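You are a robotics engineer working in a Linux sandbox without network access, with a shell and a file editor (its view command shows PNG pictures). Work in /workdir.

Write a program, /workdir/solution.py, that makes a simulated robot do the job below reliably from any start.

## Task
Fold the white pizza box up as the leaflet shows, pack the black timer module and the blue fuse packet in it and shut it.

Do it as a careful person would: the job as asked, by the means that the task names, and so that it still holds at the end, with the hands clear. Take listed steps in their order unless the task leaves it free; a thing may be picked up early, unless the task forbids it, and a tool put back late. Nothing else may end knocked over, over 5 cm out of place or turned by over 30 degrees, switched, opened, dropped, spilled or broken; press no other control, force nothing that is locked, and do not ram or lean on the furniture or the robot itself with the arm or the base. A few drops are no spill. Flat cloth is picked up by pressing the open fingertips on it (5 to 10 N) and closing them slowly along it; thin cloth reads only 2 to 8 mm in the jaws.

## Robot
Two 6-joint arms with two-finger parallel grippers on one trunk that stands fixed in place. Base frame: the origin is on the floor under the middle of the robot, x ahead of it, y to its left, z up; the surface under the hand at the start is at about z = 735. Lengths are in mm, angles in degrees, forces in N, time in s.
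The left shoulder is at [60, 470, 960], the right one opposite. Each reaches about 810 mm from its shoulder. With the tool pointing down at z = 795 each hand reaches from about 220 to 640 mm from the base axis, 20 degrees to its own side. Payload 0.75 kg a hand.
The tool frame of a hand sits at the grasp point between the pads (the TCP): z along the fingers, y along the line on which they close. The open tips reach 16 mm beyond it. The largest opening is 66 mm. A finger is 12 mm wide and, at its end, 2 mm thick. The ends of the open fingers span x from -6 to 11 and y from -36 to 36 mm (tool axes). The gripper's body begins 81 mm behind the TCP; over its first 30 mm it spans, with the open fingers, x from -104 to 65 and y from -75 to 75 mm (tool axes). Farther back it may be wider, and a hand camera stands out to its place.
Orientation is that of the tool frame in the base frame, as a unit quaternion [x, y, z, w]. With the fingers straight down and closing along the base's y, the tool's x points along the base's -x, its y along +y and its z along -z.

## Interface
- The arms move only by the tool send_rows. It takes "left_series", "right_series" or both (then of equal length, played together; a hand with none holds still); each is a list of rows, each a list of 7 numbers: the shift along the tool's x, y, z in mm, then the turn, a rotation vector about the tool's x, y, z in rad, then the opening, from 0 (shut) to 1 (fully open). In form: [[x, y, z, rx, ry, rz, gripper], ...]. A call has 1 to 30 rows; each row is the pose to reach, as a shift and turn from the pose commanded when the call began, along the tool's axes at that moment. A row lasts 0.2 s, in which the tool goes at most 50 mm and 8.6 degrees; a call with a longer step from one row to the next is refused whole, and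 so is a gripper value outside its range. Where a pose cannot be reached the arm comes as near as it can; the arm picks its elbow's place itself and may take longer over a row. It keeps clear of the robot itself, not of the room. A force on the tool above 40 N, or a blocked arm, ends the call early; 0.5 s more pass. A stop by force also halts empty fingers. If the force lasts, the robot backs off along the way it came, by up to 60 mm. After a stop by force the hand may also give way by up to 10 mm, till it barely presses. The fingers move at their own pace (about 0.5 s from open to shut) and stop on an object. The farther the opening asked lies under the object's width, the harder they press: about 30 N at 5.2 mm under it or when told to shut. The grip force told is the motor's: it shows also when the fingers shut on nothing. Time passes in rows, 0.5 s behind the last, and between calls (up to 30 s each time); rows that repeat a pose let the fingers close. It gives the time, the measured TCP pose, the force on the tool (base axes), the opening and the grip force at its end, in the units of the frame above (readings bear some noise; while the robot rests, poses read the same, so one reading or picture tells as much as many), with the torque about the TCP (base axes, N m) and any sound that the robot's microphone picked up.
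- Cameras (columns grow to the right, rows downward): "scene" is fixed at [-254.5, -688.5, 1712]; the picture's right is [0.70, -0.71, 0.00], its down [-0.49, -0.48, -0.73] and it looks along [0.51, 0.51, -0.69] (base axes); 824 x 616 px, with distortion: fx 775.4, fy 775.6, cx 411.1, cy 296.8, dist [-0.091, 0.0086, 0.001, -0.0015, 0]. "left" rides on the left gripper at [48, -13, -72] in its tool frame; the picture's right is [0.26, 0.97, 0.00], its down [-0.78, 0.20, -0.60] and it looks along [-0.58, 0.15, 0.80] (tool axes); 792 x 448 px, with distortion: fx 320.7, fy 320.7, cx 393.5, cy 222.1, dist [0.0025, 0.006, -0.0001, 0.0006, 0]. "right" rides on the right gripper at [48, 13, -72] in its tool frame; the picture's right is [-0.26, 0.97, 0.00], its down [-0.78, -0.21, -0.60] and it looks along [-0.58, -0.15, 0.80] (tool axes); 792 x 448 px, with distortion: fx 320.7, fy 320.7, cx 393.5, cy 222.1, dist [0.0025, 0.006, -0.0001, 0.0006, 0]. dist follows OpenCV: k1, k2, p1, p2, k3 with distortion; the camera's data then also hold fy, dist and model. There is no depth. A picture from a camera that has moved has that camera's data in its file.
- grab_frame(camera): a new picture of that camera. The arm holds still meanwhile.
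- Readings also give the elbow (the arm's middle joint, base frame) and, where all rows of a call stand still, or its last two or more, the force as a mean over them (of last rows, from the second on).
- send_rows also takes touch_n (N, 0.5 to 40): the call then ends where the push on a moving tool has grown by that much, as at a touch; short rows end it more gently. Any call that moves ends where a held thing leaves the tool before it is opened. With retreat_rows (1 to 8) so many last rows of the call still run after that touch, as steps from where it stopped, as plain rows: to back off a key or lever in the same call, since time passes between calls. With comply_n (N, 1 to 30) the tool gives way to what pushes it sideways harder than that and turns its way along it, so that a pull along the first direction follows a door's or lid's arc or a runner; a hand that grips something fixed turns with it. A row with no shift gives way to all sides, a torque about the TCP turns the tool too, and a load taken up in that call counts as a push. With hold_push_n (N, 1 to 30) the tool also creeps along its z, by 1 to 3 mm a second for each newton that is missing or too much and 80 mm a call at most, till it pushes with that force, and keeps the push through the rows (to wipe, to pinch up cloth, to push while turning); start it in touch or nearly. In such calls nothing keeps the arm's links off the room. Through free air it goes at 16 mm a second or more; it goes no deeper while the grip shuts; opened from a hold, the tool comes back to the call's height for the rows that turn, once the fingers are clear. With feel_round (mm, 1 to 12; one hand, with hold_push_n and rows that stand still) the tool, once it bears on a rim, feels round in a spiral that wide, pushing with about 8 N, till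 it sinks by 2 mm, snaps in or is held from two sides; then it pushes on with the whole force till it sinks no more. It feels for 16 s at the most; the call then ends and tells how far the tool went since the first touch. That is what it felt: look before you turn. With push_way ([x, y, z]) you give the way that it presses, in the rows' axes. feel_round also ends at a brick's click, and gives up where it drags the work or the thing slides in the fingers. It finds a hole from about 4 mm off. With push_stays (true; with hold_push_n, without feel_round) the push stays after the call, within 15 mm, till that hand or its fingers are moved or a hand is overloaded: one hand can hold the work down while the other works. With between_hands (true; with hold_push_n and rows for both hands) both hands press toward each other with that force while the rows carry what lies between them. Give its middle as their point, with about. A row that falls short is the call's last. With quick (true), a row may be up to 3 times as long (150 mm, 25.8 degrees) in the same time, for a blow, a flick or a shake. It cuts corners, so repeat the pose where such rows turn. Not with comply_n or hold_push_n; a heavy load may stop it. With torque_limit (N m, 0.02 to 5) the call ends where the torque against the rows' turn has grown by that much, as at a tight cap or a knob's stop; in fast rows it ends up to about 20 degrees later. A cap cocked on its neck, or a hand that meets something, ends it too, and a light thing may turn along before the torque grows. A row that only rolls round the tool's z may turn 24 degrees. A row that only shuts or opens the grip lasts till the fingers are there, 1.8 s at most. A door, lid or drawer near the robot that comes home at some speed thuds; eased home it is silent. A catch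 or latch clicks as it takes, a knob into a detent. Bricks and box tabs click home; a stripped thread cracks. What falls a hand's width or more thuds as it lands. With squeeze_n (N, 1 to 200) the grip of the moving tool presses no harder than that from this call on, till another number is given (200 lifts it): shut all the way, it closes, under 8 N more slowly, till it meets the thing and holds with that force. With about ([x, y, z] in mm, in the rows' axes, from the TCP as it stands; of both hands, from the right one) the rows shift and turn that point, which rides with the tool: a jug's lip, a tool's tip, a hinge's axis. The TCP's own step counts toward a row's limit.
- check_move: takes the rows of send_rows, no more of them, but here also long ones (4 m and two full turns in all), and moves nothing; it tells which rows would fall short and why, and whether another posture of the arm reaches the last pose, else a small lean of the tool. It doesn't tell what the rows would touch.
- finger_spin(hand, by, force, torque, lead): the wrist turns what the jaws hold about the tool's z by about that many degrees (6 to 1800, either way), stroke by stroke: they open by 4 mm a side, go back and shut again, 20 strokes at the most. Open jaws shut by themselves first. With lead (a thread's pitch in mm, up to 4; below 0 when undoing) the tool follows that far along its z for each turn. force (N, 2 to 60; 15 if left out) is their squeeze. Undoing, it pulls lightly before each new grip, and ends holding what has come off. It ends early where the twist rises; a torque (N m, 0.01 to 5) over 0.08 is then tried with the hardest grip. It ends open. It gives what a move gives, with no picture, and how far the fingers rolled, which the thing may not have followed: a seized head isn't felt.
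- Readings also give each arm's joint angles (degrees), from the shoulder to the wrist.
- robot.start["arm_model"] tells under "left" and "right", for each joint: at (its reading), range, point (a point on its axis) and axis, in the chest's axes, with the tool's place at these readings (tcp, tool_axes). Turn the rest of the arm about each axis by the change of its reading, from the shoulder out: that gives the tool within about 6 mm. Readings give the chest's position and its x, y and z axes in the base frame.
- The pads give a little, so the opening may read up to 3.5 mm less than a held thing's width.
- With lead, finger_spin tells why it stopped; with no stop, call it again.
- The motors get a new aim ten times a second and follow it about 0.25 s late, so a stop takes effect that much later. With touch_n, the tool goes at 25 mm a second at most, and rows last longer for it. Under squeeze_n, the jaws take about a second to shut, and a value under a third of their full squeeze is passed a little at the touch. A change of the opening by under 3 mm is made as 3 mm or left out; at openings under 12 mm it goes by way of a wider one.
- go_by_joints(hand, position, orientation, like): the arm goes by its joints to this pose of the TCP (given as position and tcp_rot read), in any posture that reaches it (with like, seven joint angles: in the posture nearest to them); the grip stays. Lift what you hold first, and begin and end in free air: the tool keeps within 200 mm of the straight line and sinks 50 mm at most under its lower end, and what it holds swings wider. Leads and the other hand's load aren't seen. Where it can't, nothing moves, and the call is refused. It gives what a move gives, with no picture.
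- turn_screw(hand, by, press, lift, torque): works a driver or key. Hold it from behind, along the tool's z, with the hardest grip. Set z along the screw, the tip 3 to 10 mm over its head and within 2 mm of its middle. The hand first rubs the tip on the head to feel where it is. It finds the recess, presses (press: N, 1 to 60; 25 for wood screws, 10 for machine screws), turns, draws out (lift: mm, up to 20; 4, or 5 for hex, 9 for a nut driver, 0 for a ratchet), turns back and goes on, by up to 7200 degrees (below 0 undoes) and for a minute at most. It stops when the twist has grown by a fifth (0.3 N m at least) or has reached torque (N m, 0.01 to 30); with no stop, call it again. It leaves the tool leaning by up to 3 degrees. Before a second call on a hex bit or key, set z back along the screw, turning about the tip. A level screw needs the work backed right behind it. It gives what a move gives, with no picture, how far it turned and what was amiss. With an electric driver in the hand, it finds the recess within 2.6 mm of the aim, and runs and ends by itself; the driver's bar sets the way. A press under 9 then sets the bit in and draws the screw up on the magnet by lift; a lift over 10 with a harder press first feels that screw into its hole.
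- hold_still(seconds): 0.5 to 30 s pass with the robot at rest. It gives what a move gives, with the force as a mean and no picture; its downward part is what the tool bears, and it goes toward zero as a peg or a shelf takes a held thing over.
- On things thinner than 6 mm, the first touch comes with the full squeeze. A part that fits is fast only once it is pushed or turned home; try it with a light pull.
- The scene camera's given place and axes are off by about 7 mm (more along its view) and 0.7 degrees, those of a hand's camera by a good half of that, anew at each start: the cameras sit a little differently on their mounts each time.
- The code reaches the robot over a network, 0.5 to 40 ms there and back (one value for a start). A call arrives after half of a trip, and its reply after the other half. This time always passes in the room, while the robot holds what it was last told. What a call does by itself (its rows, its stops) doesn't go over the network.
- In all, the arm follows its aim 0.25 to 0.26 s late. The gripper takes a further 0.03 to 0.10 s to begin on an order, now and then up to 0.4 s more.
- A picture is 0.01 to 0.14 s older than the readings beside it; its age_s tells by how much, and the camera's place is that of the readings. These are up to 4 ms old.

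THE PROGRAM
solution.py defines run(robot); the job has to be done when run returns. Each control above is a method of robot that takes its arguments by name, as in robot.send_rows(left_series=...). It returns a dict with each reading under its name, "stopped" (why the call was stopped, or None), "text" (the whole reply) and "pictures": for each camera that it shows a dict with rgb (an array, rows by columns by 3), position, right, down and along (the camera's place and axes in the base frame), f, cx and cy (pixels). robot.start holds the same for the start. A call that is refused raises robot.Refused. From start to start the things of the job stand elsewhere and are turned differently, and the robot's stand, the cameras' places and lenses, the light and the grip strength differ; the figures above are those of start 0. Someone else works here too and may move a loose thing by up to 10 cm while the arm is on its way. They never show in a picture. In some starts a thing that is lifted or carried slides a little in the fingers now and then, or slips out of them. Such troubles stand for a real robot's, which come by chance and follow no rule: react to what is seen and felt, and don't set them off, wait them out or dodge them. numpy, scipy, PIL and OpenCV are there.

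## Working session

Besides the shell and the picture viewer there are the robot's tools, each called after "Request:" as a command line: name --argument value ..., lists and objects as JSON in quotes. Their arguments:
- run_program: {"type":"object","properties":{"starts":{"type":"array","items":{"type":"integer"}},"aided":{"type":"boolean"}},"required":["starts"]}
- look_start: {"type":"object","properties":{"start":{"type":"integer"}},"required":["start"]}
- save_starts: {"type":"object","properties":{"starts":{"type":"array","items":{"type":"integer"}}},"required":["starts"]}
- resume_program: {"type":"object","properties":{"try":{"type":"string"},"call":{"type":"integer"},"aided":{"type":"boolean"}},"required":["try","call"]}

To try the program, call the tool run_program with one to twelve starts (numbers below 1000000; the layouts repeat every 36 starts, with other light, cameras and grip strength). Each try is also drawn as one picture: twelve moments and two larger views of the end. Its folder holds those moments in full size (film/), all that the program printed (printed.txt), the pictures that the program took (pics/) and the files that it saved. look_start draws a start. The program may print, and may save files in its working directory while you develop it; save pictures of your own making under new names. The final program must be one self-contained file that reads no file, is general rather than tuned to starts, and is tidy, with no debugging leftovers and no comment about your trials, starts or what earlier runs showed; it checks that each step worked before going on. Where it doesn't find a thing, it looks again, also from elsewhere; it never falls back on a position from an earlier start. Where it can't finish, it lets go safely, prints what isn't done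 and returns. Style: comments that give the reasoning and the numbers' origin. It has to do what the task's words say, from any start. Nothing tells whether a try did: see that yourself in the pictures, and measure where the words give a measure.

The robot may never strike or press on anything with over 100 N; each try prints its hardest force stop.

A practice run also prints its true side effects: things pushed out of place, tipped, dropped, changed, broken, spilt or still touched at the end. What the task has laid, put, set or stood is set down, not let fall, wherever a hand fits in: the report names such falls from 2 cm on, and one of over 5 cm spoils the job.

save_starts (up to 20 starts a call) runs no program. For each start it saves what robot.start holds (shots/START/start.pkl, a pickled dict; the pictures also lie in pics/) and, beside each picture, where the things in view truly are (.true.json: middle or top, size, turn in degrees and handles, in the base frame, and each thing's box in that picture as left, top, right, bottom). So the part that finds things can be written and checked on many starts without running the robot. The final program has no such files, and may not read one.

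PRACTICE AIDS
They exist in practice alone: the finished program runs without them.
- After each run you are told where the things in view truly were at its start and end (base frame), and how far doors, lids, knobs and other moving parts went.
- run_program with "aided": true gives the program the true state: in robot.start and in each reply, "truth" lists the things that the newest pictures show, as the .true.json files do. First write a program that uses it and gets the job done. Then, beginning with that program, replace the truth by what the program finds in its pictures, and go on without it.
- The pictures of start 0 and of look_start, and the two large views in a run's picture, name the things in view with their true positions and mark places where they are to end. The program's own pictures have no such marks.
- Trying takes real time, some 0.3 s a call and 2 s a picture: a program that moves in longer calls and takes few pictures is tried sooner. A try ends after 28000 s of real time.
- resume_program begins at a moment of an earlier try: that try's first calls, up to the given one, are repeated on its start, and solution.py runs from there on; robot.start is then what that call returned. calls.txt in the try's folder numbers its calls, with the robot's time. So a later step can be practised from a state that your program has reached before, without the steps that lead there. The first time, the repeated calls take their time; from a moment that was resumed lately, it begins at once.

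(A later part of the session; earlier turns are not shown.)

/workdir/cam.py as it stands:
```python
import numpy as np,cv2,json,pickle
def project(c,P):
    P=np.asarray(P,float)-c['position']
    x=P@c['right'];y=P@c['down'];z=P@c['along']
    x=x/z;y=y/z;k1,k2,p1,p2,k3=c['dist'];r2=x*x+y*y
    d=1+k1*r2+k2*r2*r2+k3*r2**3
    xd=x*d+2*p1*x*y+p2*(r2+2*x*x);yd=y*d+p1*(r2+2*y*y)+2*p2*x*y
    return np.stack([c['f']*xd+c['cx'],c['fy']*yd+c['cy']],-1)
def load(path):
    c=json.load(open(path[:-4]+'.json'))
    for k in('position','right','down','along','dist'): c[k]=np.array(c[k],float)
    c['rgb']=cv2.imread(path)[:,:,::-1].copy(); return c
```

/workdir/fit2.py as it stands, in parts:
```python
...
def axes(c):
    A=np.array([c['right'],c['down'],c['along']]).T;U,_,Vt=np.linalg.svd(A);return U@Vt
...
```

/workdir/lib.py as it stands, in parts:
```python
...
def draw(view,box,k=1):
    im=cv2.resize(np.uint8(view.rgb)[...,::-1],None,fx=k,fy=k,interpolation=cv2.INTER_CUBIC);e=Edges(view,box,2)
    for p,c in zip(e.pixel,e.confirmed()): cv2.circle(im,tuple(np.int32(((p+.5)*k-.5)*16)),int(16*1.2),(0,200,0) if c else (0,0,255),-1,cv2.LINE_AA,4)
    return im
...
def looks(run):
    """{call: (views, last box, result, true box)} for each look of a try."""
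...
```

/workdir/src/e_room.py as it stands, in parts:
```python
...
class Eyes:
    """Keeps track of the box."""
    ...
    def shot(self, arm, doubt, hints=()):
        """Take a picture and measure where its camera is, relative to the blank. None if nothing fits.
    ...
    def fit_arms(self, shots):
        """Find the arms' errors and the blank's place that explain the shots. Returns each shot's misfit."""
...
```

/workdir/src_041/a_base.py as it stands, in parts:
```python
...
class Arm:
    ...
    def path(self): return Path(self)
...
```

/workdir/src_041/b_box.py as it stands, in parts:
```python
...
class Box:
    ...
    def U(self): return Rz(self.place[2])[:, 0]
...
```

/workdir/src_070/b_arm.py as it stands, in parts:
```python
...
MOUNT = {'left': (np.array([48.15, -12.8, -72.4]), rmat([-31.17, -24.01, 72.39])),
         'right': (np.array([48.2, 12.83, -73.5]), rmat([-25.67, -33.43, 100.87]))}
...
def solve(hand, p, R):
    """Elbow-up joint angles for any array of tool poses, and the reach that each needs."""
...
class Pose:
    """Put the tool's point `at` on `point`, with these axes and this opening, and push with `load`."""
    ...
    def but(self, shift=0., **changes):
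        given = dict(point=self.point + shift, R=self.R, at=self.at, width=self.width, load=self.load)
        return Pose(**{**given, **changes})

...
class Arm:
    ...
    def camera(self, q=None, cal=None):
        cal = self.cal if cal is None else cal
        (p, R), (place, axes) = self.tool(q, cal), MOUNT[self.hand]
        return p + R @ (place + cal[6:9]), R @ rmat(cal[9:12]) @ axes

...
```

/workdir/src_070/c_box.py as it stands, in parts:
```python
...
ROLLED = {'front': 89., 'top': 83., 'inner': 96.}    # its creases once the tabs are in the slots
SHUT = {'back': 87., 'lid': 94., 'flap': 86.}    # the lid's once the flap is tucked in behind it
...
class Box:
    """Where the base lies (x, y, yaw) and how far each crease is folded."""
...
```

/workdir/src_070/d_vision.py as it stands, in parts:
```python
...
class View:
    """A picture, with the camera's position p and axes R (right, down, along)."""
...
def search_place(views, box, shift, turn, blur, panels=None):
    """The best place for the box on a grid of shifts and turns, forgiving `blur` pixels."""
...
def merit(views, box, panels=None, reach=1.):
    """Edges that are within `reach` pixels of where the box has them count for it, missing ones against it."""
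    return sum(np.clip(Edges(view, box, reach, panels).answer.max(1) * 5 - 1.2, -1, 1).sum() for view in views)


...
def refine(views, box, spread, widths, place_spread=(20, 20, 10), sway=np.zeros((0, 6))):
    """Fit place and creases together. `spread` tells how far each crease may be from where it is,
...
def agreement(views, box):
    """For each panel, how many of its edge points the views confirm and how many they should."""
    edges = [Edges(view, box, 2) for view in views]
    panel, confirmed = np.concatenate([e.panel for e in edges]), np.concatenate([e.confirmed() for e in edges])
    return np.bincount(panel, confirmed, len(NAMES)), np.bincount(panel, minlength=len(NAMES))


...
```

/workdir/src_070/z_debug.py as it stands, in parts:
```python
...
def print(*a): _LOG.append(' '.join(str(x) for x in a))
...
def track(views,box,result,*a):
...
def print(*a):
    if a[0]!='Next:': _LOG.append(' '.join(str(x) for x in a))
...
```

```bash
cd /workdir && cat > tmp/un.py <<'EOF'
"""Offline access to unaided tries: calibration from their pictures, and their looks."""
from lib import *
import os,re
def truth0(l):
    for c in('scene','left','right'):
        for x in json.load(open(f'/workdir/shots/{l}/pics/000_{c}.true.json'))['things']:
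            if x['name']=='white pizza box': return np.array([*x['centre'][:2],x['yaw']])
def listing(run):
    P=sorted((int(os.path.basename(p).split('_')[0]),os.path.basename(p)[:-4].split('_')[1],p) for p in glob.glob(f'/workdir/runs/{run}/pics/*.png'))
    return [x for x in P if x[0] and x[1]!='scene']
class FA(Arm):
    def __init__(s,hand): s.hand,s.cal,s._q=hand,np.zeros(17),None;s.goal=Pose(X,np.eye(3))
    q=property(lambda s:s._q)
    def view(s,p):
        pic=load(p);v=View(pic);place,axes=MOUNT[s.hand];U,_,Vt=np.linalg.svd(v.R@axes.T);R=U@Vt;s._q=solve(s.hand,v.p-R@place,R)[0]
        return View(pic,*s.camera())
def pairs(run):
    P=listing(run);return [(b[0],a[2],b[2]) for a,b in zip(P,P[1:]) if a[1]=='left' and b[1]=='right' and b[0]==a[0]+1]
def arms(run):
    f=f'/workdir/runs/{run}/cal.pkl';A={h:FA(h) for h in('left','right')}
    if os.path.exists(f'/workdir/runs/{run}/state.pkl'): c=pickle.load(open(f'/workdir/runs/{run}/state.pkl','rb'))['cal']
    elif os.path.exists(f): c=pickle.load(open(f,'rb'))
    else:
        E=Eyes.__new__(Eyes);E.bot=type('B',(),dict(arms=tuple(A.values())));E.box=Box(truth0(int(run.split('start')[1])%36));first=pairs(run)[0][0]-1;shots=[]
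        for h in A:
            own=[]
            for n,cam,p in listing(run):
                if n<first and cam==h:
                    E.view=lambda c:A[h].view(p)
                    if s:=E.shot(A[h],70 if len(own)<2 else 30): own.append(s);E.fit_arms(own)
            shots+=own
        E.fit_arms(shots);c=[a.cal for a in A.values()];pickle.dump(c,open(f,'wb'))
    for a,x in zip(A.values(),c): a.cal=x
    return A
def views(run,n,A=None):
    A=A or arms(run);(_,l,r),=[x for x in pairs(run) if x[0]==n];return [A['left'].view(l),A['right'].view(r)]
WALLS={**ROLLED,**{k+t:89.5 for k in('side','front ear','back ear') for t in'-+'},'wing-':97.,'wing+':97.}
def show(b): return f"{b.place} "+' '.join(f'{k}{b.angle[k]:.0f}' for k in('back','lid','flap','wing-','wing+','side-','side+','front','top','inner'))
EOF
cat > tmp/t103.py <<'EOF'
from un import *
run='072_start281';A=arms(run)
box=Box((390,0,0),{**WALLS,'back':45,'flap':54})
for n,res in((818,{}),(853,SHUT),(883,SHUT),(914,SHUT),(924,{})):
    V=views(run,n,A);b=track(V,box,res)
    if not b: print(n,'lost');continue
    c,e=agreement(V,b);print(n,show(b),c.sum(),e.sum(),round(merit(V,b)));box=b
    if n==818: good=b
    else:
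        s=refine(V,search_place(V,good.but(SHUT),30,10,2.5),{'lid':3},(4,3,2));c,e=agreement(V,s);print('   shut',show(s),c.sum(),e.sum(),round(merit(V,s)))
        if n==853: cv2.imwrite('tmp/o.png',np.vstack([np.hstack([draw(v,x) for v in V]) for x in(b,s)]))
EOF
PYTHONPATH=tmp ./py tmp/t103.py
```

```text
Traceback (most recent call last):
  File "/workdir/tmp/t103.py", line 1, in <module>
    from un import *
  File "/workdir/tmp/un.py", line 2, in <module>
    from lib import *
  File "/workdir/lib.py", line 2, in <module>
    exec(''.join(open(f).read() for f in sorted(glob.glob('/workdir/src/[a-y]_*.py'))))
    ~~~~^^^^^^^^^^^^^^^^^^^^^^^^^^^^^^^^^^^^^^^^^^^^^^^^^^^^^^^^^^^^^^^^^^^^^^^^^^^^^^^
  File "<string>", line 13, in <module>
ModuleNotFoundError: No module named 'cv2'
```

```bash
cd /workdir && ./py tmp/t103.py
```

```text
818 [439.1  41.2 -10.3] back41 lid1 flap54 wing-100 wing+94 side-90 side+90 front89 top83 inner96 271.0 337 250
853 [441.5  43.7 -11.1] back87 lid96 flap86 wing-100 wing+94 side-90 side+90 front89 top83 inner96 234.0 325 236
   shut [441.5  43.7 -11.1] back87 lid96 flap86 wing-100 wing+94 side-90 side+90 front89 top83 inner96 233.0 325 240
883 [444.2  38.4 -10.9] back87 lid97 flap86 wing-100 wing+94 side-90 side+90 front89 top83 inner96 220.0 336 254
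   shut [444.2  38.4 -10.9] back87 lid97 flap86 wing-100 wing+94 side-90 side+90 front89 top83 inner96 218.0 336 252
914 [445.1  29.2 -11.9] back87 lid97 flap86 wing-100 wing+94 side-90 side+90 front89 top83 inner96 229.0 336 258
   shut [444.9  29.3 -11.9] back87 lid97 flap86 wing-100 wing+94 side-90 side+90 front89 top83 inner96 227.0 335 258
924 [454.4  27.  -11.9] back87 lid97 flap86 wing-100 wing+94 side-90 side+90 front89 top83 inner96 226.0 341 281
   shut [454.2  27.1 -11.9] back87 lid97 flap86 wing-100 wing+94 side-90 side+90 front89 top83 inner96 227.0 340 275
```

```bash
cd /workdir && sed -n '/^class Step/,/^class Shut/p' src/g_steps.py; cat > tmp/t104.py <<'EOF'
from un import *
run=sys.argv[1];P=listing(run);pr=[x[0] for x in pairs(run)];last=0
for n in pr:
    print(n,[f'{a}{c[0]}' for a,c,_ in P if last<a<n-1],n-last,end=' | ');last=n
EOF
./py tmp/t104.py 072_start281
```

```text
class Step:
    """One hand works on the card while the other holds the box down with a fingertip.

    A step tells whether it is `done`, which creases it changes and to what (`result`), the `ways`
    to do it, the working hand's `pose` at each stage, and the `spots` on which to hold.
    """
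    push, ways, name, tried, tries = 14., SKEWS, '', (), 0

    def __str__(self):
        return f'{type(self).__name__.lower()} {self.name}'.strip()

    def bent(self, box, a):
        return box.but({self.name: a})

    def moving_card(self, box):
        return np.vstack([self.bent(box, a).standing() for a in self.stages(box)])

    def work(self, box):
        return Strokes(self.ways, lambda *way: [self.pose(box, a, *way) for a in self.stages(box)], box.standing())

    def holds(self, box):
        return Strokes(fingertip_ways(self.spots), lambda spot, *way: [fingertip(box.at(*spot, CARD), *way)],
                       self.moving_card(box), presses=True)

    def team(self, box):
        box = box.but(place=(0, 0, 0))
        return Team(self.work(box), self.holds(box))

    def plan(self, eyes):
        """Score, hand, way and helping ways where the box lies now. Ways that were tried before count for less."""
        team = self.team(eyes.box)
        for strokes in (team.work, *team.helps):
            strokes.cost += [2 * self.tried.count(way) for way in strokes.ways]
        return team.choose(eyes.room, eyes.box.place)

    def perform(self, eyes, hand, way, helps):
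        self.eyes, self.bot, self.way, self.helps = eyes, eyes.bot, way, helps
        self.tried += (way, *helps)
        self.arm = getattr(self.bot, hand)
        self.helper = self.bot.other(self.arm)
        self.run()

    @property
    def box(self):
        return self.eyes.box

    def at(self, a, **details):
        return self.pose(self.box, a, *self.way, **details)

    def hold_pose(self):
        spot, *way = self.helps[0]
        return self.box.placed(fingertip(Box().at(*spot, CARD), *way))

    def engage(self, hover):
        """Bring both hands over the box, make sure that it is still there, and hold it down."""
        self.bot.travel({self.arm: hover, self.helper: self.hold_pose().slack(Z * 22)}, self.eyes.headroom())
        self.eyes.glance(self.helper, strict=True)
        hold = self.hold_pose()
        Path(self.helper).to(hold.slack(Z * 6), 2).to(hold.but(load=-Z * self.push), 4).play()
        self.eyes.glance(self.arm, self.loose())

    def loose(self):
        """The creases that holding the box down may change."""
        return ()

    def line_up(self, pose, rows=None):
        Path(self.arm).to(pose, rows).play()
        self.arm.settle()
        if self.arm.short() > 8:
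            raise Trouble('something is in the way of the fingers')

    def leave(self, path):
        """Play the working hand's way out. The other lets go at its end, or first if it is in the way."""
        late = Path(self.helper).wait(len(path) - 2).relax().by(Z * 60)
        if self.bot.keep_apart([path, late]):
            path.play(late)
        else:
            self.release()
            if not self.bot.keep_apart([path]):
                Path(self.helper).by(20 * Z - 70 * SIGN[self.helper.hand] * Y).play()
            path.play()

    def release(self):
        """The holding hand backs off along its fingers, or straight up if the other hand is in that way."""
        back, up = (Path(self.helper).relax().by(way) for way in (-70 * self.helper.goal.R[:, 2], 60 * Z))
        (back if self.bot.keep_apart([back]) else up).play()


class Lift(Step):
    """Give a side its first bend: hold it flat and lift the blank by the opposite edge.

    A flat edge leaves no gap for a finger, so that one is lifted by friction, pushing 7 N against it.
    """
    top = 48.

    def __init__(self, name, far):
        self.name, self.far, self.result = name, far, {name: 14.}
        _, (u, v), (s, _), _ = PANELS[name]
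        self.spots = [(u + 19 * s, v + shift) for shift in (0, -12, 12)]

    def done(self, box):
        return box.angle[self.name] >= RAISED

    def stages(self, box):
        return 0, self.top / 2, self.top

    def work(self, box):
        flat = bool(box.angle[self.far] < RAISED)
        self.ways = {(flat, sign, skew): cost for (sign, skew), cost in SKEWS.items() if not (flat and skew)}
        return super().work(box)

    def moving_card(self, box):
        hinge, d, _ = box.crease(self.name)
        card = hinge + (box.but({self.name: 0}).points() - hinge) @ rmat(np.cross(Z, d) * self.top).T
        return np.insert(card[card[:, 2] > TABLE + 8], 3, 3., axis=1)

    def pose(self, box, a, flat, sign, skew):
        hinge, (far_hinge, d, depth) = box.crease(self.name)[0], box.crease(self.far)
        # The lifted side gives way by about a fifth of the angle.
        r, slope = d * cosd(a) + Z * sind(a), 1.2 * a + box.angle[self.far]
        edge = hinge + r * norm(far_hinge - hinge) + (d * cosd(slope) + Z * sind(slope)) * depth
        if flat:
            return scoop(edge, d, slope, 8 + .3 * a, sign, 0, 0).but(load=.3 * Z - 7 * r)
        return scoop(edge, d, slope, 26, sign, skew, 12 + a / 6)

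    def loose(self):
        return self.name, self.far

    def run(self):
        arm, flat, d = self.arm, self.way[0], self.box.crease(self.far)[1]
        self.engage(self.at(0).slack(d * (6 if flat else 18) + Z * 40))
        start = self.at(0)
        self.line_up(start.slack(d * 5 + Z * 10 if flat else d * 16 + Z))
        if flat:
            Path(arm).to(start.but(d * 4, load=-1.5 * Z), 3).wait(1).to(start.but(load=start.load - Z), 4).play()
            for a in (.2, .6, 1.2):    # it slips unless the fingertip leaves the table slowly
                Path(arm).through([self.at(a)]).play()
        path = Path(arm) if flat else Path(arm).to(start, 3)
        path.through(map(self.at, (2, 3, 4.5, 6, 8, *steps(8, self.top, 2.5)))).play()
        path = Path(arm).through(self.at(a).but(load=self.at(a).load * np.interp(a, [15, 30], [0, .5]))
                                 for a in steps(self.top, 13, 5))
        self.leave(path.by(d * 22).by(Z * 30).wait(1))


class Fold(Step):
    """Get a finger under a raised panel and fold it over to `top`, from where it springs back."""

    def __init__(self, name, spots, top, least, rest):
        self.name, self.spots, self.top, self.least, self.result = name, spots, top, least, {name: rest}

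    def done(self, box):
        return box.angle[self.name] >= self.least or box.raised

    def stages(self, box):
        return box.angle[self.name], 60, 90, (90 + self.top) / 2, self.top

    def pose(self, box, a, sign, skew):
        hinge, d, depth = box.crease(self.name)
        r, n = d * cosd(a) + Z * sind(a), Z * cosd(a) - d * sind(a)
        pose = scoop(hinge + r * depth, d, a, np.interp(a, [20, 90, 172], [26, 6, 28]), sign, skew, 11)
        # Past upright the fingertip itself bears on the panel's outer face.
        point = hinge + r * (depth - 11) - n * CARD / 2 if a > 85 else pose.point
        return pose.but(point=point, load=n * np.interp(a - box.angle[self.name], [0, 20, 160], [0, 2, 4]))

    def loose(self):
        return [NAMES[i] for i in family(NAMES.index(self.name))[:-1]]

    def run(self):
        d = self.box.crease(self.name)[1]
        self.engage(self.at(self.box.angle[self.name]).slack(d * 20 + Z * 30))
        start = self.box.angle[self.name]
        self.line_up(self.at(start).slack(d * 16 + Z))
        Path(self.arm).to(self.at(start), 3).through(map(self.at, steps(start, self.top, 7))).play()
        self.bot.hold(10)
        self.leave(Path(self.arm).through(self.at(a).slack() for a in steps(self.top, .6 * self.top - 8, 10)).by(Z * 55))


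class Ear(Step):
    """Pinch an ear from above and roll the wrist. Pushed from outside, it would only tilt its side wall."""
    push = 9.
    ways = {(sign, lean, direction): lean / 4 for sign in (1, -1) for lean in (0, 15, 28)
            for direction in range(0, 360 if lean else 1, 45)}

    def __init__(self, end, tag):
        self.end, self.name, self.side, self.s = end, f'{end} ear{tag}', 'side' + tag, int(tag + '1')
        # A front ear must stay short of square, or the inner wall lands on it. A back ear that stays
        # short hangs over the back wall and locks it.
        self.e, self.top, self.least = (-1, 146., 80) if end == 'front' else (1, 153., 85)
        self.result = {self.name: self.least + 6.}

    def done(self, box):
        return box.angle[self.name] >= self.least or box.angle[self.end] > 30

    def holds(self, box):
        far = (130, 180) if self.end == 'front' else (-100, -135) if box.angle['front'] < 30 else (-15, 175)
        self.spots = [(u, v) for v in far for u in (0, -50 * self.s)]
        return super().holds(box)

    def stages(self, box):
        return np.linspace(box.angle[self.name], self.top, 6)

    def pose(self, box, a, sign, lean, direction, width=0., wall=76.):
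        """The side wall leans out to `wall` meanwhile, which lifts the ear's corner off the floor."""
        side = np.interp(a - box.angle[self.name], [0, 40], [box.angle[self.side], wall if box.angle['front'] < 30 else 89])
        point, R = box.but({self.name: a, self.side: side}).on(self.name, 115 * self.s, 93 * self.e)
        z, n = box.R @ Rz(direction) @ X * np.tan(np.radians(lean)) - self.s * R[:, 0], R[:, 2]
        return Pose(point, frame(z - n * (n @ z), n * sign), TIP, width)

    def run(self):
        self.engage(self.at(self.box.angle[self.name], width=26).slack(Z * 35))
        start = self.box.angle[self.name]
        self.line_up(self.at(start, width=26), 4)
        self.arm.pinch(self.at(start), 200)
        Path(self.arm).through(map(self.at, steps(start, self.top, 7))).play()
        self.bot.hold(8)
        path = Path(self.arm).through(self.at(a, wall=wall) for a, wall in np.linspace((self.top, 76), (.58 * self.top, 84), 9))
        path.to(self.at(.58 * self.top, wall=92), 2).wait(2).to(self.at(.58 * self.top, wall=86), 1)
        self.leave(path.by(0, 3, width=20).by(Z * 55))


class Tip(Step):
    """Give a panel its first bend: hold it flat and tip the box up by one of its side walls."""
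    top = 42.

    def __init__(self, name, spot, along=25):
        self.name, self.spots, self.along, self.result = name, [spot], along, {name: 16.}
        self.ways = {way: cost for way, cost in PINCHES.items() if way[0] * spot[0] <= 0}

    def done(self, box):
        return box.angle[self.name] >= (12 if self.name == 'front' else 9) or box.raised    # two fingers go under the front wall

    def stages(self, box):
        return np.linspace(0, self.top, 6)

    def turn(self, box, a):
        """The box tips about the crease or, for a wing, about the edge of the base 6 mm beyond it."""
        hinge, d, _ = box.crease(self.name)
        return hinge + 6 * box.U * (d @ box.U), rmat(np.cross(Z, d) * a)

    def moving_card(self, box):
        (hinge, T), card = self.turn(box, self.top), box.but({self.name: 0}).standing()
        return np.vstack([card, np.insert(hinge + (card[:, :3] - hinge) @ T.T, 3, 3., axis=1)])

    def pose(self, box, a, *way, width=0.):
        pinch, (hinge, T) = wall_pinch(box, self.along, *way), self.turn(box, a)
        return Pose(hinge + T @ (pinch.point - hinge), T @ pinch.R, TIP, width)

    def loose(self):
        return [NAMES[i] for i in family(NAMES.index(self.name))[:-1]]

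    def run(self):
        arm, back = self.arm, -self.at(0).R[:, 2]
        self.engage(self.at(0, width=30).slack(back * 35))
        self.line_up(self.at(0, width=30), 4)
        arm.pinch(self.at(0), 6)    # softly, so that the hand does not twist the wall
        Path(arm).through(self.at(a).but(load=2 * Z) for a in steps(0, self.top, 4)).play(laden=True)
        self.bot.hold(3)
        Path(arm).through(map(self.at, steps(self.top, .45 * self.top, 5))).play()
        self.release()    # held any longer, the panel would be bent flat again
        Path(arm).through(map(self.at, steps(.45 * self.top, 0, 5))).by(0, 3, width=28).by(back * 45).play(squeeze_n=200)


class Roll(Step):
    """Raise the front wall, curl the inner wall over the ears and push its tabs into the slots.

    The inner finger leads the inner wall; the outer one comes to back the front wall. The stage
    `a` is the sum of the three creases' angles.
    """
    push, name, result = 16., 'front', ROLLED
    spots = [(u, v) for v in (30, 38) for u in (0, 20, -20)]
    ways = {(u, *way): cost for u in (20, -20) for way, cost in SKEWS.items()}

    def done(self, box):
        return box.rolled

    def start(self, box):
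        return box.total(*ROLLED)

    def stages(self, box):
        return [max(a, self.start(box)) for a in (0, 60, 90, 120, 160, 190, 210, 230, 270)]

    def bent(self, box, a):
        front = min(box.angle['front'] + a - self.start(box), 90)
        top = min(box.angle['top'] + (a - front - box.angle['top'] - box.angle['inner']) * .6, 80)
        return box.but({'front': front, 'top': top, 'inner': a - front - top})

    def pose(self, box, a, u, sign, skew):
        V, start, bent = box.V, self.start(box), self.bent(box, a)
        point, R = bent.on('inner', u, -111.3 - np.interp(a, [190, 235], [31, 37]), -1)
        if a < 76:
            # The outer finger lies 10 mm lower than the inner one and has to stay off the table.
            point = bent.on('inner', u, -152.3, -1)[0]
            point += np.clip(point[2] - TABLE - 12.5, 0, 11) * (V * sind(14) - Z * cosd(14))
        tilt = np.interp(a, [90, 180, 200, 225, 250], [35, 20, 8, -2, -3])
        width = np.interp(a, [45, 90, 150, 180], [14, 66, 66, 46]) if a < 190 else (box.local(point)[1] + 64) / cosd(tilt)
        load = R[:, 2] * min(np.interp(a, [85, 100], [2.5, 6]), (a - start) / 10) + V * np.interp(a, [190, 250], [0, 6])
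        return Pose(point, leaning(V, tilt, sign * V) @ Ry(skew), finger(sign, width + 3 * (a < 150)), width, load)

    def ridge(self, box, u, tilt, sign, skew):
        """The shut fingers on an end of the wall's top, leaning in along it."""
        way = -np.sign(u) * box.U
        return Pose(box.at(u, -55.5, 49), leaning(way, tilt, sign * way) @ Ry(skew))

    def team(self, box):
        box = box.but(place=(0, 0, 0))
        ways = {(u, tilt, sign, skew): abs(tilt - 25) / 5 + abs(skew) / 5
                for u, tilt, sign, skew in product((-72, 72), (25, 35), (1, -1), (0, 10, -10))}
        team = Team(self.work(box), self.holds(box), Strokes(ways, lambda *way: [self.ridge(box, *way)], box.standing()))
        team.gaps[1] = team.work.gaps_to(team.helps[1], slice(-1, None))    # it comes only at the end
        return team

    def loose(self):
        return tuple(self.result)

    def run(self):
        arm, helper, V = self.arm, self.helper, self.box.V
        self.engage(self.at(self.start(self.box)).slack(Z * 30 - V * 20))
        start = self.start(self.box)
        self.line_up(self.at(start).slack(Z * 12 * (start > 90) - V * 16))
        Path(arm).to(self.at(start), 3).through(map(self.at, steps(start, 270, 6))).play()
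        Path(arm).through([self.at(270).but(width=0.)]).wait(5).play()
        for _ in range(3):
            if arm.width > 12:
                self.bot.hold(2)
        Path(arm).wait(2).play(squeeze_n=16)
        # The tabs click in only if the wall is pressed down while the pinching fingers slide down it.
        ridge = self.ridge(self.box, *self.helps[1])
        back, side = -ridge.R[:, 2], self.box.U * np.sign(self.helps[1][0])
        path = Path(helper).relax().by(Z * 70).over(ridge.slack(side * 20 + V * 90 + Z * 40), 80)
        path.to(ridge.slack(back * 30)).to(ridge.slack(Z * 6)).play()
        helper.settle()
        self.bot.heard, pinch = '', Pose(arm.point(), arm.goal.R)
        Path(helper).to(ridge.but(load=-Z * 20), 5).wait(1).play()
        for force in (8, 14, 20, 26):
            Path(arm).to(pinch.but(load=-Z * force), 2).wait(3).play()
            if self.bot.heard.count('click') >= 2:
                break
        Path(arm).to(Pose(arm.point(), pinch.R), 3).by(0, 3, width=40).wait(1).play(squeeze_n=200)
        Path(helper).relax().by(back * 40).play()
        Path(arm).by(Z * 60).play()


class Raise(Step):
    """Swing the back wall and the lid up, leading them by the flap's outer face.

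    The fingertip sticks to the card and would buckle the lid if it crept toward the crease, so
    it runs on a spiral that widens by 2.5 mm.
    """
    name, top, result = 'back', 100., {'back': 45., 'lid': 4.}
    spots = [(u, v) for v in (0, 15) for u in (0, -30, 30)]

    def done(self, box):
        return box.raised

    def stages(self, box):
        return np.linspace(box.angle['back'], self.top, 6)

    def bent(self, box, a):
        return box.but({'back': min(a, 90), 'lid': box.angle['lid'] + max(a - 90, 0)})

    def pose(self, box, a, sign, skew):
        raised = self.bent(box, a)
        _, along, n = raised.on('lid', 0, 0)[1].T
        point = raised.on('flap', 0, 225.7, -1)[0] + along * np.interp(a, [0, 90], [1, 3.5])
        R = leaning(-box.V, np.interp(a, [0, 30, 70], [38, 30, 18]), sign * box.V) @ Ry(skew)
        return Pose(point, R, finger(sign), OPEN, n * np.interp(a - box.angle['back'], [0, 15], [0, 1.8]))

    def run(self):
        V = self.box.V
        # The flap overhangs the fingertip's place by 17 mm, and by 26 mm if it lies flat.
        self.engage(self.at(self.box.angle['back']).slack(V * 35 + Z * 55))
        start = self.box.angle['back']
        self.line_up(self.at(start).slack(V * 30))
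        Path(self.arm).to(self.at(start), 5).through(map(self.at, steps(start, self.top, 4))).play()
        self.bot.hold(8)
        self.leave(Path(self.arm).through(self.at(a).slack() for a in steps(self.top, 36, 8)).by(V * 12).by(Z * 70))


class Pack(Step):
    """The right hand takes one of the goods across its width and sets it down in its half of the box.

    The places leave 12 mm or more to where the wings and the flap come down.
    """
    result, packed, alarmed, LEANS = {}, False, False, (0, 15, -15, 28, -28)

    def __init__(self, good, u):
        self.good, self.name, self.u = good, good.name, u

    def done(self, box):
        return self.packed

    def grip(self, foot, yaw, lean, width=0.):
        return Pose(foot + 4 * Z, Rz(yaw) @ frame(-Z, Y) @ Ry(lean), TIP, width)

    def team(self, box):
        box = box.but(place=(0, 0, 0))
        ways = {(yaw, lean): abs(lean) / 4 for yaw, lean in product(range(0, 360, 90), self.LEANS)}
        return Team(Strokes(ways, lambda *way: [self.grip(box.at(self.u, 9, CARD), *way)], box.standing()), hands=('right',))

    def stroke(self, count, first, last, lean):
        """From where the good lies to its place, no higher than it must be to pass what stands in its way."""
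        foot, spot, card = self.good.foot, self.box.at(self.u, 9, CARD), self.box.standing()
        poses = []
        for t in np.linspace(0, 1, count):
            point = foot + (spot - foot) * t
            away = np.maximum(norm(card[:, :2] - point[:2], axis=1) - 52, 0)
            point[2] = max(TABLE + 36, (card[:, 2] + 11 - away).max())
            poses.append(self.grip(point, first + (last - first) * t, lean))
        return [self.grip(foot, first, lean), *poses, self.grip(spot, last, lean)]

    def reach(self):
        """Hover over the good till its own camera shows it right under the fingers. Returns the way to carry it."""
        arm, good, eyes = self.arm, self.good, self.eyes
        for _ in range(3):
            square = (self.box.place[2] - good.yaw + 45) % 90 - 45
            ways = {(first, first + square + turn, lean): abs(lean) / 4 + abs(square + turn) / 60 for first, turn, lean
                    in product((good.yaw, good.yaw + 180), range(-180, 181, 90), self.LEANS)}
            team = Team(Strokes(ways, lambda *way: self.stroke(6, *way), self.box.standing()), hands=('right',))
            score, _, (first, last, lean), _ = team.choose(eyes.room, (0, 0, 0))
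            if score < -15:
                break
            foot, yaw, grip = good.foot, good.yaw, self.grip(good.foot, first, lean, OPEN)
            self.bot.travel({arm: grip.slack(-80 * grip.R[:, 2])}, eyes.headroom())
            if not good.find(eyes.view('right'), foot, self.box):
                self.search()
            turned = (good.yaw - yaw + 90) % 180 - 90
            if norm(good.foot - foot) < 12 and abs(turned) < 12:
                return first + turned, last, lean
        raise Trouble(f'the {self.name} could not be reached')

    def search(self):
        known = [] if self.good.foot is None else [self.good.foot]
        board = [] if self.eyes.room.board is None else [self.eyes.room.board]
        table = [(self.eyes.room.line[1] + x, y) for y in (-290, -130, -400) for x in (120, 260)]
        self.eyes.search(self.good, [*known, *board, self.box.at(0, 0), *table])
        u, v, h = self.box.local(self.good.corners()).T
        # It has to lie in its own half, clear of where the wings and the flap come down.
        self.packed = (np.abs(u * np.sign(self.u) - 37) < 45).all() and -35 < v.min() and v.max() < 58 and h.max() < 10

    def holding(self):
        return abs(self.arm.width + 1.5 - self.good.size[1]) < 5    # the pads give by up to 3.5 mm

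    def check_grip(self):
        if not self.holding():
            raise Trouble(f'the {self.name} is not in the fingers')

    def set_down(self, pose):
        self.line_up(pose.slack(8 * Z), 5)
        self.line_up(pose, 3)
        Path(self.arm).by(0, 4, width=self.good.size[1] + 11).wait(1).by(-70 * pose.R[:, 2]).play()

    def drag_clear(self, grip):
        """If a wall leaves no room for a finger, drag the good 30 mm off it by its top."""
        half = self.good.size[1] / 2
        x, y, z = ((self.box.points() - grip.point) @ grip.R).T
        y = y[(np.abs(x) < 14) & (np.abs(y) < half + 17) & (np.abs(z + 32) < 28)]
        if len(y):
            way, top = -np.sign(y.mean()) * grip.R[:, 1], grip.but((self.good.size[2] - 4) * Z, load=-5 * Z)
            path = Path(self.arm).to(top.slack(20 * Z), 4).wait(2).to(top.slack(5 * Z), 2).to(top, 3)
            path.to(top.but(way * (half + 30 - np.abs(y).min()), load=3 * way - 5 * Z), 8).relax().by(50 * Z).play()
            raise Trouble(f'the {self.name} lay against a wall')

    def carry(self, way):
        arm, good = self.arm, self.good
        grip, *carry, _ = self.stroke(int(norm(self.box.local(good.foot)) / 16) + 4, *way)
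        self.drag_clear(grip)
        ready = grip.but(width=good.size[1] + 18)    # no wider, since it may lie near a wall
        self.line_up(ready.but(-22 * grip.R[:, 2]))
        # It may have been moved while the hand came down. As with the box, a second alarm in a row is ignored.
        self.alarmed = not self.alarmed and not good.unmoved(self.eyes.view('right'))
        if self.alarmed:
            raise Trouble(f'the {self.name} is no longer where it was')
        self.line_up(ready, 3)
        Path(arm).through([grip]).wait(5).play(squeeze_n=good.squeeze)
        self.check_grip()
        try:
            Path(arm).to(carry[0], 4).through(carry).play(laden=True)
            self.check_grip()
            self.eyes.glance(arm, strict=True)
            self.set_down(self.stroke(2, *way)[-1])
        except Trouble:
            self.bot.hold(1.5)    # time for empty fingers to shut
            if self.holding():    # then it goes back where it lay
                nearest = int(np.argmin([norm(pose.point[:2] - arm.point()[:2]) for pose in carry]))
                Path(arm).to(carry[nearest], 5).through(carry[nearest::-1]).play()
                self.set_down(grip)
            raise
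        finally:
            good.foot = arm.point()

    def run(self):
        self.eyes.aside(self.helper)
        self.search()
        if not self.packed:    # it may have slipped into its place on an earlier try
            self.carry(self.reach())
            self.search()


class Shut(Step):
70 ['7l', '12l', '14l', '17l', '19l', '22l', '24l', '26l', '29l', '33l', '36l', '41r', '43r', '46r', '49r', '51r', '53r', '56r', '59r', '62r', '64r'] 70 | 81 ['74l'] 11 | 92 ['84l'] 11 | 104 ['96l'] 12 | 116 ['108l'] 12 | 127 ['119l'] 11 | 146 ['130l', '132r'] 19 | 163 ['150r', '152l'] 17 | 181 ['167r', '169l'] 18 | 198 ['185l', '187r'] 17 | 209 ['202l'] 11 | 224 ['211l', '214r'] 15 | 235 ['227l'] 11 | 247 ['237l'] 12 | 265 ['250l', '253r'] 18 | 280 ['267r', '269l'] 15 | 295 ['283l'] 15 | 307 ['298l'] 12 | 324 ['309l', '311r'] 17 | 340 ['326l', '328r'] 16 | 369 ['342r', '344l'] 29 | 381 ['372l'] 12 | 390 ['383l'] 9 | 401 ['392l'] 11 | 420 ['404r', '406l'] 19 | 434 ['423l', '425r'] 14 | 447 ['436l'] 13 | 460 ['450l'] 13 | 474 ['462l', '464r'] 14 | 486 ['477l'] 12 | 503 ['488r', '490l'] 17 | 516 ['505l'] 13 | 528 ['518l'] 12 | 541 ['530l'] 13 | 551 ['543l'] 10 | 562 ['554l'] 11 | 576 ['565r', '568l'] 14 | 591 ['578l', '580r'] 15 | 603 ['594l'] 12 | 615 ['606l'] 12 | 628 ['618r'] 13 | 639 ['631l'] 11 | 651 ['642l'] 12 | 662 ['654l'] 11 | 676 ['665l'] 14 | 692 ['678r', '680l'] 16 | 703 ['694r'] 11 | 719 ['706r', '708l'] 16 | 749 ['722r', '724r', '728r', '735r', '746r'] 30 | 761 ['751r'] 12 | 773 ['763l'] 12 | 802 ['776r', '778r', '780r', '786r'] 29 | 809 ['806r'] 7 | 818 ['811l'] 9 | 853 ['820r', '822l'] 35 | 883 ['855r', '857l'] 30 | 914 ['886r', '888l'] 31 | 924 ['916l'] 10 | 936 ['927l'] 12 | 947 ['939l'] 11 | 958 ['950l'] 11 | 970 ['961l'] 12 | 974 [] 4 | 980 ['976r'] 6 | 983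 [] 3 | 986 [] 3 | 994 ['988r'] 8 | 997 [] 3 | 1000 [] 3 | 1004 [] 4 | 1007 [] 3 | 1010 [] 3 | 1013 [] 3 | 1016 [] 3 | 1019 [] 3 | 
```

```bash
cd /workdir && cat > tmp/t105.py <<'EOF'
from un import *
run='072_start281';A=arms(run)
res={146:{'side-':14},163:{'side+':14},181:{'side-':86},198:{'side+':86},224:{'front ear+':86},265:{'front ear-':86},280:{'back ear-':91},324:{'back ear+':91},340:{'front':16},369:ROLLED,420:{'flap':16},434:{'flap':54},474:{'wing-':16},503:{'wing+':16},576:{'wing+':97},591:{'wing-':97},692:{'back ear+':91},719:{'back':45,'lid':4},853:SHUT,883:SHUT,914:SHUT}
box=Box(truth0(281%36))
for n,_,_ in pairs(run):
    if n>960: break
    V=views(run,n,A);r=res.get(n,{});best=None
    for turn in(0,-45,45,-90,90,135,-135,180):
        b=track(V,box.but(place=box.place+[0,0,turn]),r) if turn==0 or not r else None
        if b:
            c,e=agreement(V,b)
            if c.sum()>.68*e.sum() or r: best=b;break
    if not best: print(n,'lost',flush=True);continue
    box=best;print(n,show(box),'be',round(box.angle['back ear-']),round(box.angle['back ear+']),c.sum(),e.sum(),r and list(r)[0],flush=True)
    pickle.dump((box.place,box.angle),open(f'tmp/st281_{n}.pkl','wb'))
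EOF
timeout 570 ./py tmp/t105.py
```

```text
70 [464.1  21.9  -3.9] back-0 lid0 flap1 wing-0 wing+0 side--2 side+0 front0 top0 inner-0 be 0 0 390.0 393 {}
81 [451.6  14.8 -26.9] back-0 lid-0 flap1 wing--0 wing+1 side--3 side+0 front0 top0 inner-0 be 1 1 441.0 443 {}
92 [447.1  13.6 -55. ] back0 lid-0 flap1 wing-0 wing+0 side--0 side+-0 front-0 top1 inner0 be 1 1 394.0 396 {}
104 [442.1  18.1 -68.1] back-0 lid0 flap1 wing-0 wing+-0 side--1 side+-1 front-1 top1 inner1 be 1 1 420.0 420 {}
116 [447.6  18.6 -77.1] back-0 lid0 flap1 wing-1 wing+-0 side--1 side+-1 front-0 top1 inner1 be 1 0 394.0 403 {}
127 [440.5  19.6 -79.7] back-0 lid0 flap1 wing-0 wing+0 side--1 side+-1 front0 top1 inner1 be 1 1 410.0 415 {}
146 [442.5  18.3 -79.5] back-0 lid0 flap0 wing-1 wing+0 side-12 side+0 front1 top0 inner0 be 1 1 387.0 393 side-
163 [443.1  19.3 -79.4] back-0 lid0 flap0 wing-2 wing+1 side-18 side+13 front1 top0 inner1 be 1 1 413.0 416 side+
181 [444.4  19.7 -79.4] back-1 lid1 flap0 wing-2 wing+1 side-82 side+13 front-0 top0 inner1 be -1 0 350.0 355 side-
198 [445.3  19.3 -79.6] back-0 lid0 flap0 wing-2 wing+1 side-82 side+84 front0 top0 inner1 be -1 -7 335.0 343 side+
209 [438.3 -20.  -59.9] back-1 lid1 flap0 wing-1 wing+1 side-81 side+84 front-0 top-0 inner1 be -1 -6 378.0 393 {}
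224 [439.3 -19.7 -59.9] back-0 lid0 flap1 wing-1 wing+1 side-82 side+85 front-0 top0 inner1 be -1 -7 356.0 371 front ear+
235 [439.8  40.9 -10. ] back0 lid-0 flap1 wing-1 wing+2 side-81 side+84 front0 top-1 inner0 be -1 -7 372.0 391 {}
247 [439.5  21.    0.3] back-1 lid1 flap-0 wing-2 wing+2 side-80 side+84 front0 top-1 inner-0 be -1 -7 279.0 291 {}
265 [439.9  20.1   0.3] back-0 lid1 flap0 wing-1 wing+1 side-82 side+84 front0 top-0 inner0 be -1 -6 334.0 343 front ear-
280 [439.7  22.    0.8] back-0 lid0 flap-0 wing-2 wing+3 side-83 side+84 front1 top-1 inner-0 be 90 -7 289.0 305 back ear-
295 [447.4  16.   90.4] back0 lid0 flap-0 wing-3 wing+3 side-86 side+81 front64 top60 inner52 be 89 -9 115.0 158 {}
307 [ 440.    20.9 -119.5] back-1 lid1 flap1 wing-2 wing+1 side-82 side+84 front64 top60 inner52 be 90 -7 276.0 295 {}
324 [ 439.9   20.  -119.6] back-1 lid1 flap1 wing-2 wing+1 side-82 side+85 front64 top60 inner52 be 90 90 280.0 309 back ear+
340 [ 441.3   19.  -119.6] back0 lid-0 flap0 wing-2 wing+1 side-82 side+85 front17 top3 inner-1 be 90 90 397.0 421 front
369 [ 443.6   17.8 -119.2] back-1 lid1 flap0 wing-2 wing+-0 side-89 side+89 front89 top83 inner96 be 91 85 355.0 381 front
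381 [ 462.3   76.  -139.6] back-1 lid1 flap0 wing-2 wing+1 side-89 side+89 front89 top83 inner96 be 90 84 329.0 355 {}
390 [ 459.1  121.7 -159.8] back-0 lid1 flap-0 wing-2 wing+2 side-89 side+89 front89 top83 inner96 be 90 84 330.0 351 {}
401 [459.  120.4 160.6] back-0 lid0 flap1 wing-2 wing+2 side-89 side+89 front89 top83 inner96 be 90 84 259.0 294 {}
420 [457.1 118.6 159.8] back-1 lid0 flap18 wing-2 wing+1 side-89 side+89 front89 top83 inner96 be 90 85 295.0 327 flap
434 [456.7 119.5 160.4] back-1 lid1 flap54 wing-3 wing+0 side-89 side+89 front89 top83 inner96 be 90 85 267.0 295 flap
447 [ 441.2  101.  -120.2] back0 lid-0 flap53 wing-2 wing+1 side-89 side+89 front89 top83 inner96 be 90 84 332.0 364 {}
460 [438.6   0.2 -50. ] back-0 lid0 flap54 wing-1 wing+1 side-89 side+89 front89 top83 inner96 be 90 84 371.0 391 {}
474 [436.3  -1.4 -49.2] back-0 lid0 flap54 wing-16 wing+1 side-89 side+89 front89 top83 inner96 be 90 84 345.0 359 wing-
486 [ 437.7   59.8 -129.7] back0 lid-0 flap54 wing-18 wing+1 side-89 side+89 front89 top83 inner96 be 90 85 386.0 426 {}
503 [ 436.6   59.9 -130.4] back-1 lid0 flap54 wing-18 wing+16 side-90 side+90 front89 top83 inner96 be 90 85 360.0 406 wing+
516 [ 459.8   99.7 -150.1] back-0 lid0 flap53 wing-18 wing+16 side-90 side+90 front89 top83 inner96 be 90 84 346.0 374 {}
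528 [459.3  98.9 160.8] back-0 lid0 flap53 wing-18 wing+18 side-90 side+90 front89 top83 inner96 be 90 85 263.0 306 {}
541 [478.2  80.7 140.3] back-1 lid4 flap68 wing-11 wing+14 side-90 side+90 front89 top83 inner96 be 90 85 245.0 286 {}
551 [518.4  40.2 120.5] back0 lid0 flap56 wing-15 wing+14 side-90 side+90 front89 top83 inner96 be 90 85 312.0 347 {}
562 [537.9  19.5 110.2] back-0 lid1 flap57 wing-17 wing+17 side-90 side+90 front89 top83 inner96 be 90 85 308.0 350 {}
576 [538.2  20.  110.2] back-0 lid0 flap57 wing-18 wing+93 side-90 side+90 front89 top83 inner96 be 90 85 312.0 342 wing+
591 [538.4  19.3 110.2] back-0 lid0 flap56 wing-100 wing+93 side-90 side+90 front89 top83 inner96 be 90 85 308.0 346 wing-
603 [480.1  20.5  39.8] back-0 lid1 flap52 wing-99 wing+92 side-90 side+90 front89 top83 inner96 be 90 84 370.0 388 {}
615 [439.5 -18.6  19.8] back-0 lid1 flap51 wing-100 wing+93 side-90 side+90 front89 top83 inner96 be 90 84 337.0 357 {}
628 [478.9  20.2  49.8] back-1 lid2 flap52 wing-100 wing+92 side-90 side+90 front89 top83 inner96 be 91 84 348.0 377 {}
639 [518.6  59.8 110.2] back-1 lid1 flap55 wing-100 wing+93 side-90 side+90 front89 top83 inner96 be 90 85 282.0 316 {}
651 [501.7  42.2  50. ] back-1 lid1 flap52 wing-99 wing+92 side-90 side+89 front89 top83 inner96 be 90 84 370.0 388 {}
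662 [478.   22.5  40.1] back-1 lid1 flap52 wing-99 wing+92 side-90 side+90 front89 top83 inner96 be 90 84 370.0 387 {}
676 [461.5   1.4  30.3] back-0 lid1 flap52 wing-100 wing+93 side-90 side+90 front89 top83 inner96 be 90 84 333.0 351 {}
692 [463.2   2.   30. ] back-1 lid1 flap52 wing-100 wing+92 side-90 side+90 front89 top83 inner96 be 90 89 330.0 354 back ear+
703 [439.2 -17.9  20.3] back-1 lid1 flap51 wing-100 wing+92 side-90 side+90 front89 top83 inner96 be 90 90 326.0 356 {}
719 [440.3 -16.9  20.2] back40 lid2 flap52 wing-101 wing+93 side-90 side+90 front89 top83 inner96 be 89 88 224.0 250 back
749 [440.3 -16.6  20.2] back40 lid2 flap53 wing-100 wing+93 side-90 side+90 front89 top83 inner96 be 90 89 274.0 319 {}
761 [439.2 -18.7 -39.6] back39 lid4 flap53 wing-99 wing+94 side-90 side+90 front89 top83 inner96 be 90 90 257.0 341 {}
773 [438.1 -40.2 -59.3] back39 lid4 flap53 wing-100 wing+94 side-90 side+90 front89 top83 inner96 be 90 90 300.0 375 {}
802 [439.  -40.5 -59. ] back39 lid4 flap53 wing-100 wing+94 side-90 side+90 front89 top83 inner96 be 89 90 300.0 374 {}
809 [438.9 -40.5 -59. ] back38 lid5 flap53 wing-100 wing+94 side-90 side+90 front89 top83 inner96 be 90 90 299.0 375 {}
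818 [439.1  41.1 -10.3] back39 lid3 flap54 wing-100 wing+93 side-90 side+90 front89 top83 inner96 be 89 89 270.0 337 {}
853 [441.5  43.7 -11.1] back87 lid96 flap86 wing-100 wing+93 side-90 side+90 front89 top83 inner96 be 89 89 234.0 325 back
883 [444.2  38.4 -10.9] back87 lid97 flap86 wing-100 wing+93 side-90 side+90 front89 top83 inner96 be 89 89 220.0 336 back
914 [445.1  29.2 -11.9] back87 lid97 flap86 wing-100 wing+93 side-90 side+90 front89 top83 inner96 be 89 89 229.0 336 back
924 [455.6  30.3 -11.9] back92 lid92 flap86 wing-100 wing+93 side-92 side+93 front60 top58 inner35 be 89 89 236.0 262 {}
936 [461.6  35.4 -14. ] back92 lid90 flap86 wing-100 wing+93 side-92 side+92 front60 top58 inner34 be 89 89 232.0 255 {}
947 [463.6  36.5 -12. ] back97 lid86 flap86 wing-100 wing+93 side-92 side+92 front58 top57 inner33 be 91 90 244.0 285 {}
958 [369.5  90.4 -17.9] back99 lid79 flap86 wing-100 wing+93 side-88 side+91 front70 top40 inner60 be 91 89 161.0 224 {}
```

```bash
cd /workdir && grep -n "def has_handle" -A8 src/f_plan.py; ./py tmp/t104.py 072_start254 | cut -c1-700; echo; grep -n "BAD\|LOST" runs/069_start*/log.txt | cut -c1-260
```

```text
135:def has_handle(box):
136-    return max(box.angle['side-'], box.angle['side+']) > 65
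137-
138-
139-def best_place(room, box, coming):
140-    """The place of the grid that serves the longest run of the coming steps and is not far to slide to,
141-    and its score for the first of them. A score of 0 will do; 8 allows for a slide that ends a little off.
142-
143-    Without a wall to take it by the blank slips under the fingers, so then a slide costs three times as much.
71 ['7l', '12l', '14l', '17l', '19l', '23l', '25l', '28l', '31l', '34l', '36l', '42r', '44r', '47r', '49r', '52r', '54r', '57r', '59r', '62r', '64r'] 71 | 81 ['74l'] 10 | 91 ['83l'] 10 | 100 ['93l'] 9 | 111 ['104l'] 11 | 130 ['113l', '115r'] 19 | 144 ['132r', '134l'] 14 | 161 ['147r', '149l'] 17 | 176 ['164l', '166r'] 15 | 192 ['178l', '180r'] 16 | 208 ['194l', '196r'] 16 | 222 ['210l'] 14 | 239 ['225r', '227l'] 17 | 253 ['241r', '244l'] 14 | 270 ['255l', '257r'] 17 | 289 ['273l', '275r'] 19 | 303 ['291l'] 14 | 329 ['306l', '308r'] 26 | 342 ['332l'] 13 | 355 ['345r'] 13 | 372 ['358l', '360r'] 17 | 388 ['374r', '376l'] 16 | 401 ['390r'] 13 | 416 ['404l', '406r'] 15 | 436 ['419l', '421r'] 20 |

runs/069_start177/log.txt:122:  look 453 fr=89 to=82 in=97 li=2 fl=50 si-=91 fe-=90 be-=89 wi-=92 si+=90 fe+=90 be+=88 wi+=100 |[341.2 -78.3  10.1] off [ 0.4 -0.7  0.2] wi--9 275/328 1.6s BAD
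runs/069_start186/log.txt:39:  look 167 si-=86 fe-=-9 be-=-9 si+=14 |[366.9  25.1 -90.7] off [ 0.1 -0.5  0. ] si--83 fe-+16 be-+15 317/331 0.4s BAD
runs/069_start192/log.txt:132:  look 463 fr=89 to=88 in=91 ba=47 fl=50 si-=90 fe-=90 be-=90 wi-=100 si+=89 fe+=90 be+=90 wi+=98 |[401.3  39.2 150.2] off [-0.9 -0.3  0. ] to-5 in+5 ba-9 li+12 wi--3 261/330 5.5s BAD
runs/069_start192/log.txt:144:  look 498 #500 fr=89 to=88 in=91 ba=46 fl=50 si-=90 fe-=90 be-=90 wi-=100 si+=89 fe+=90 be+=90 wi+=98 |[440.8 -42.5 119.8] LOST
```

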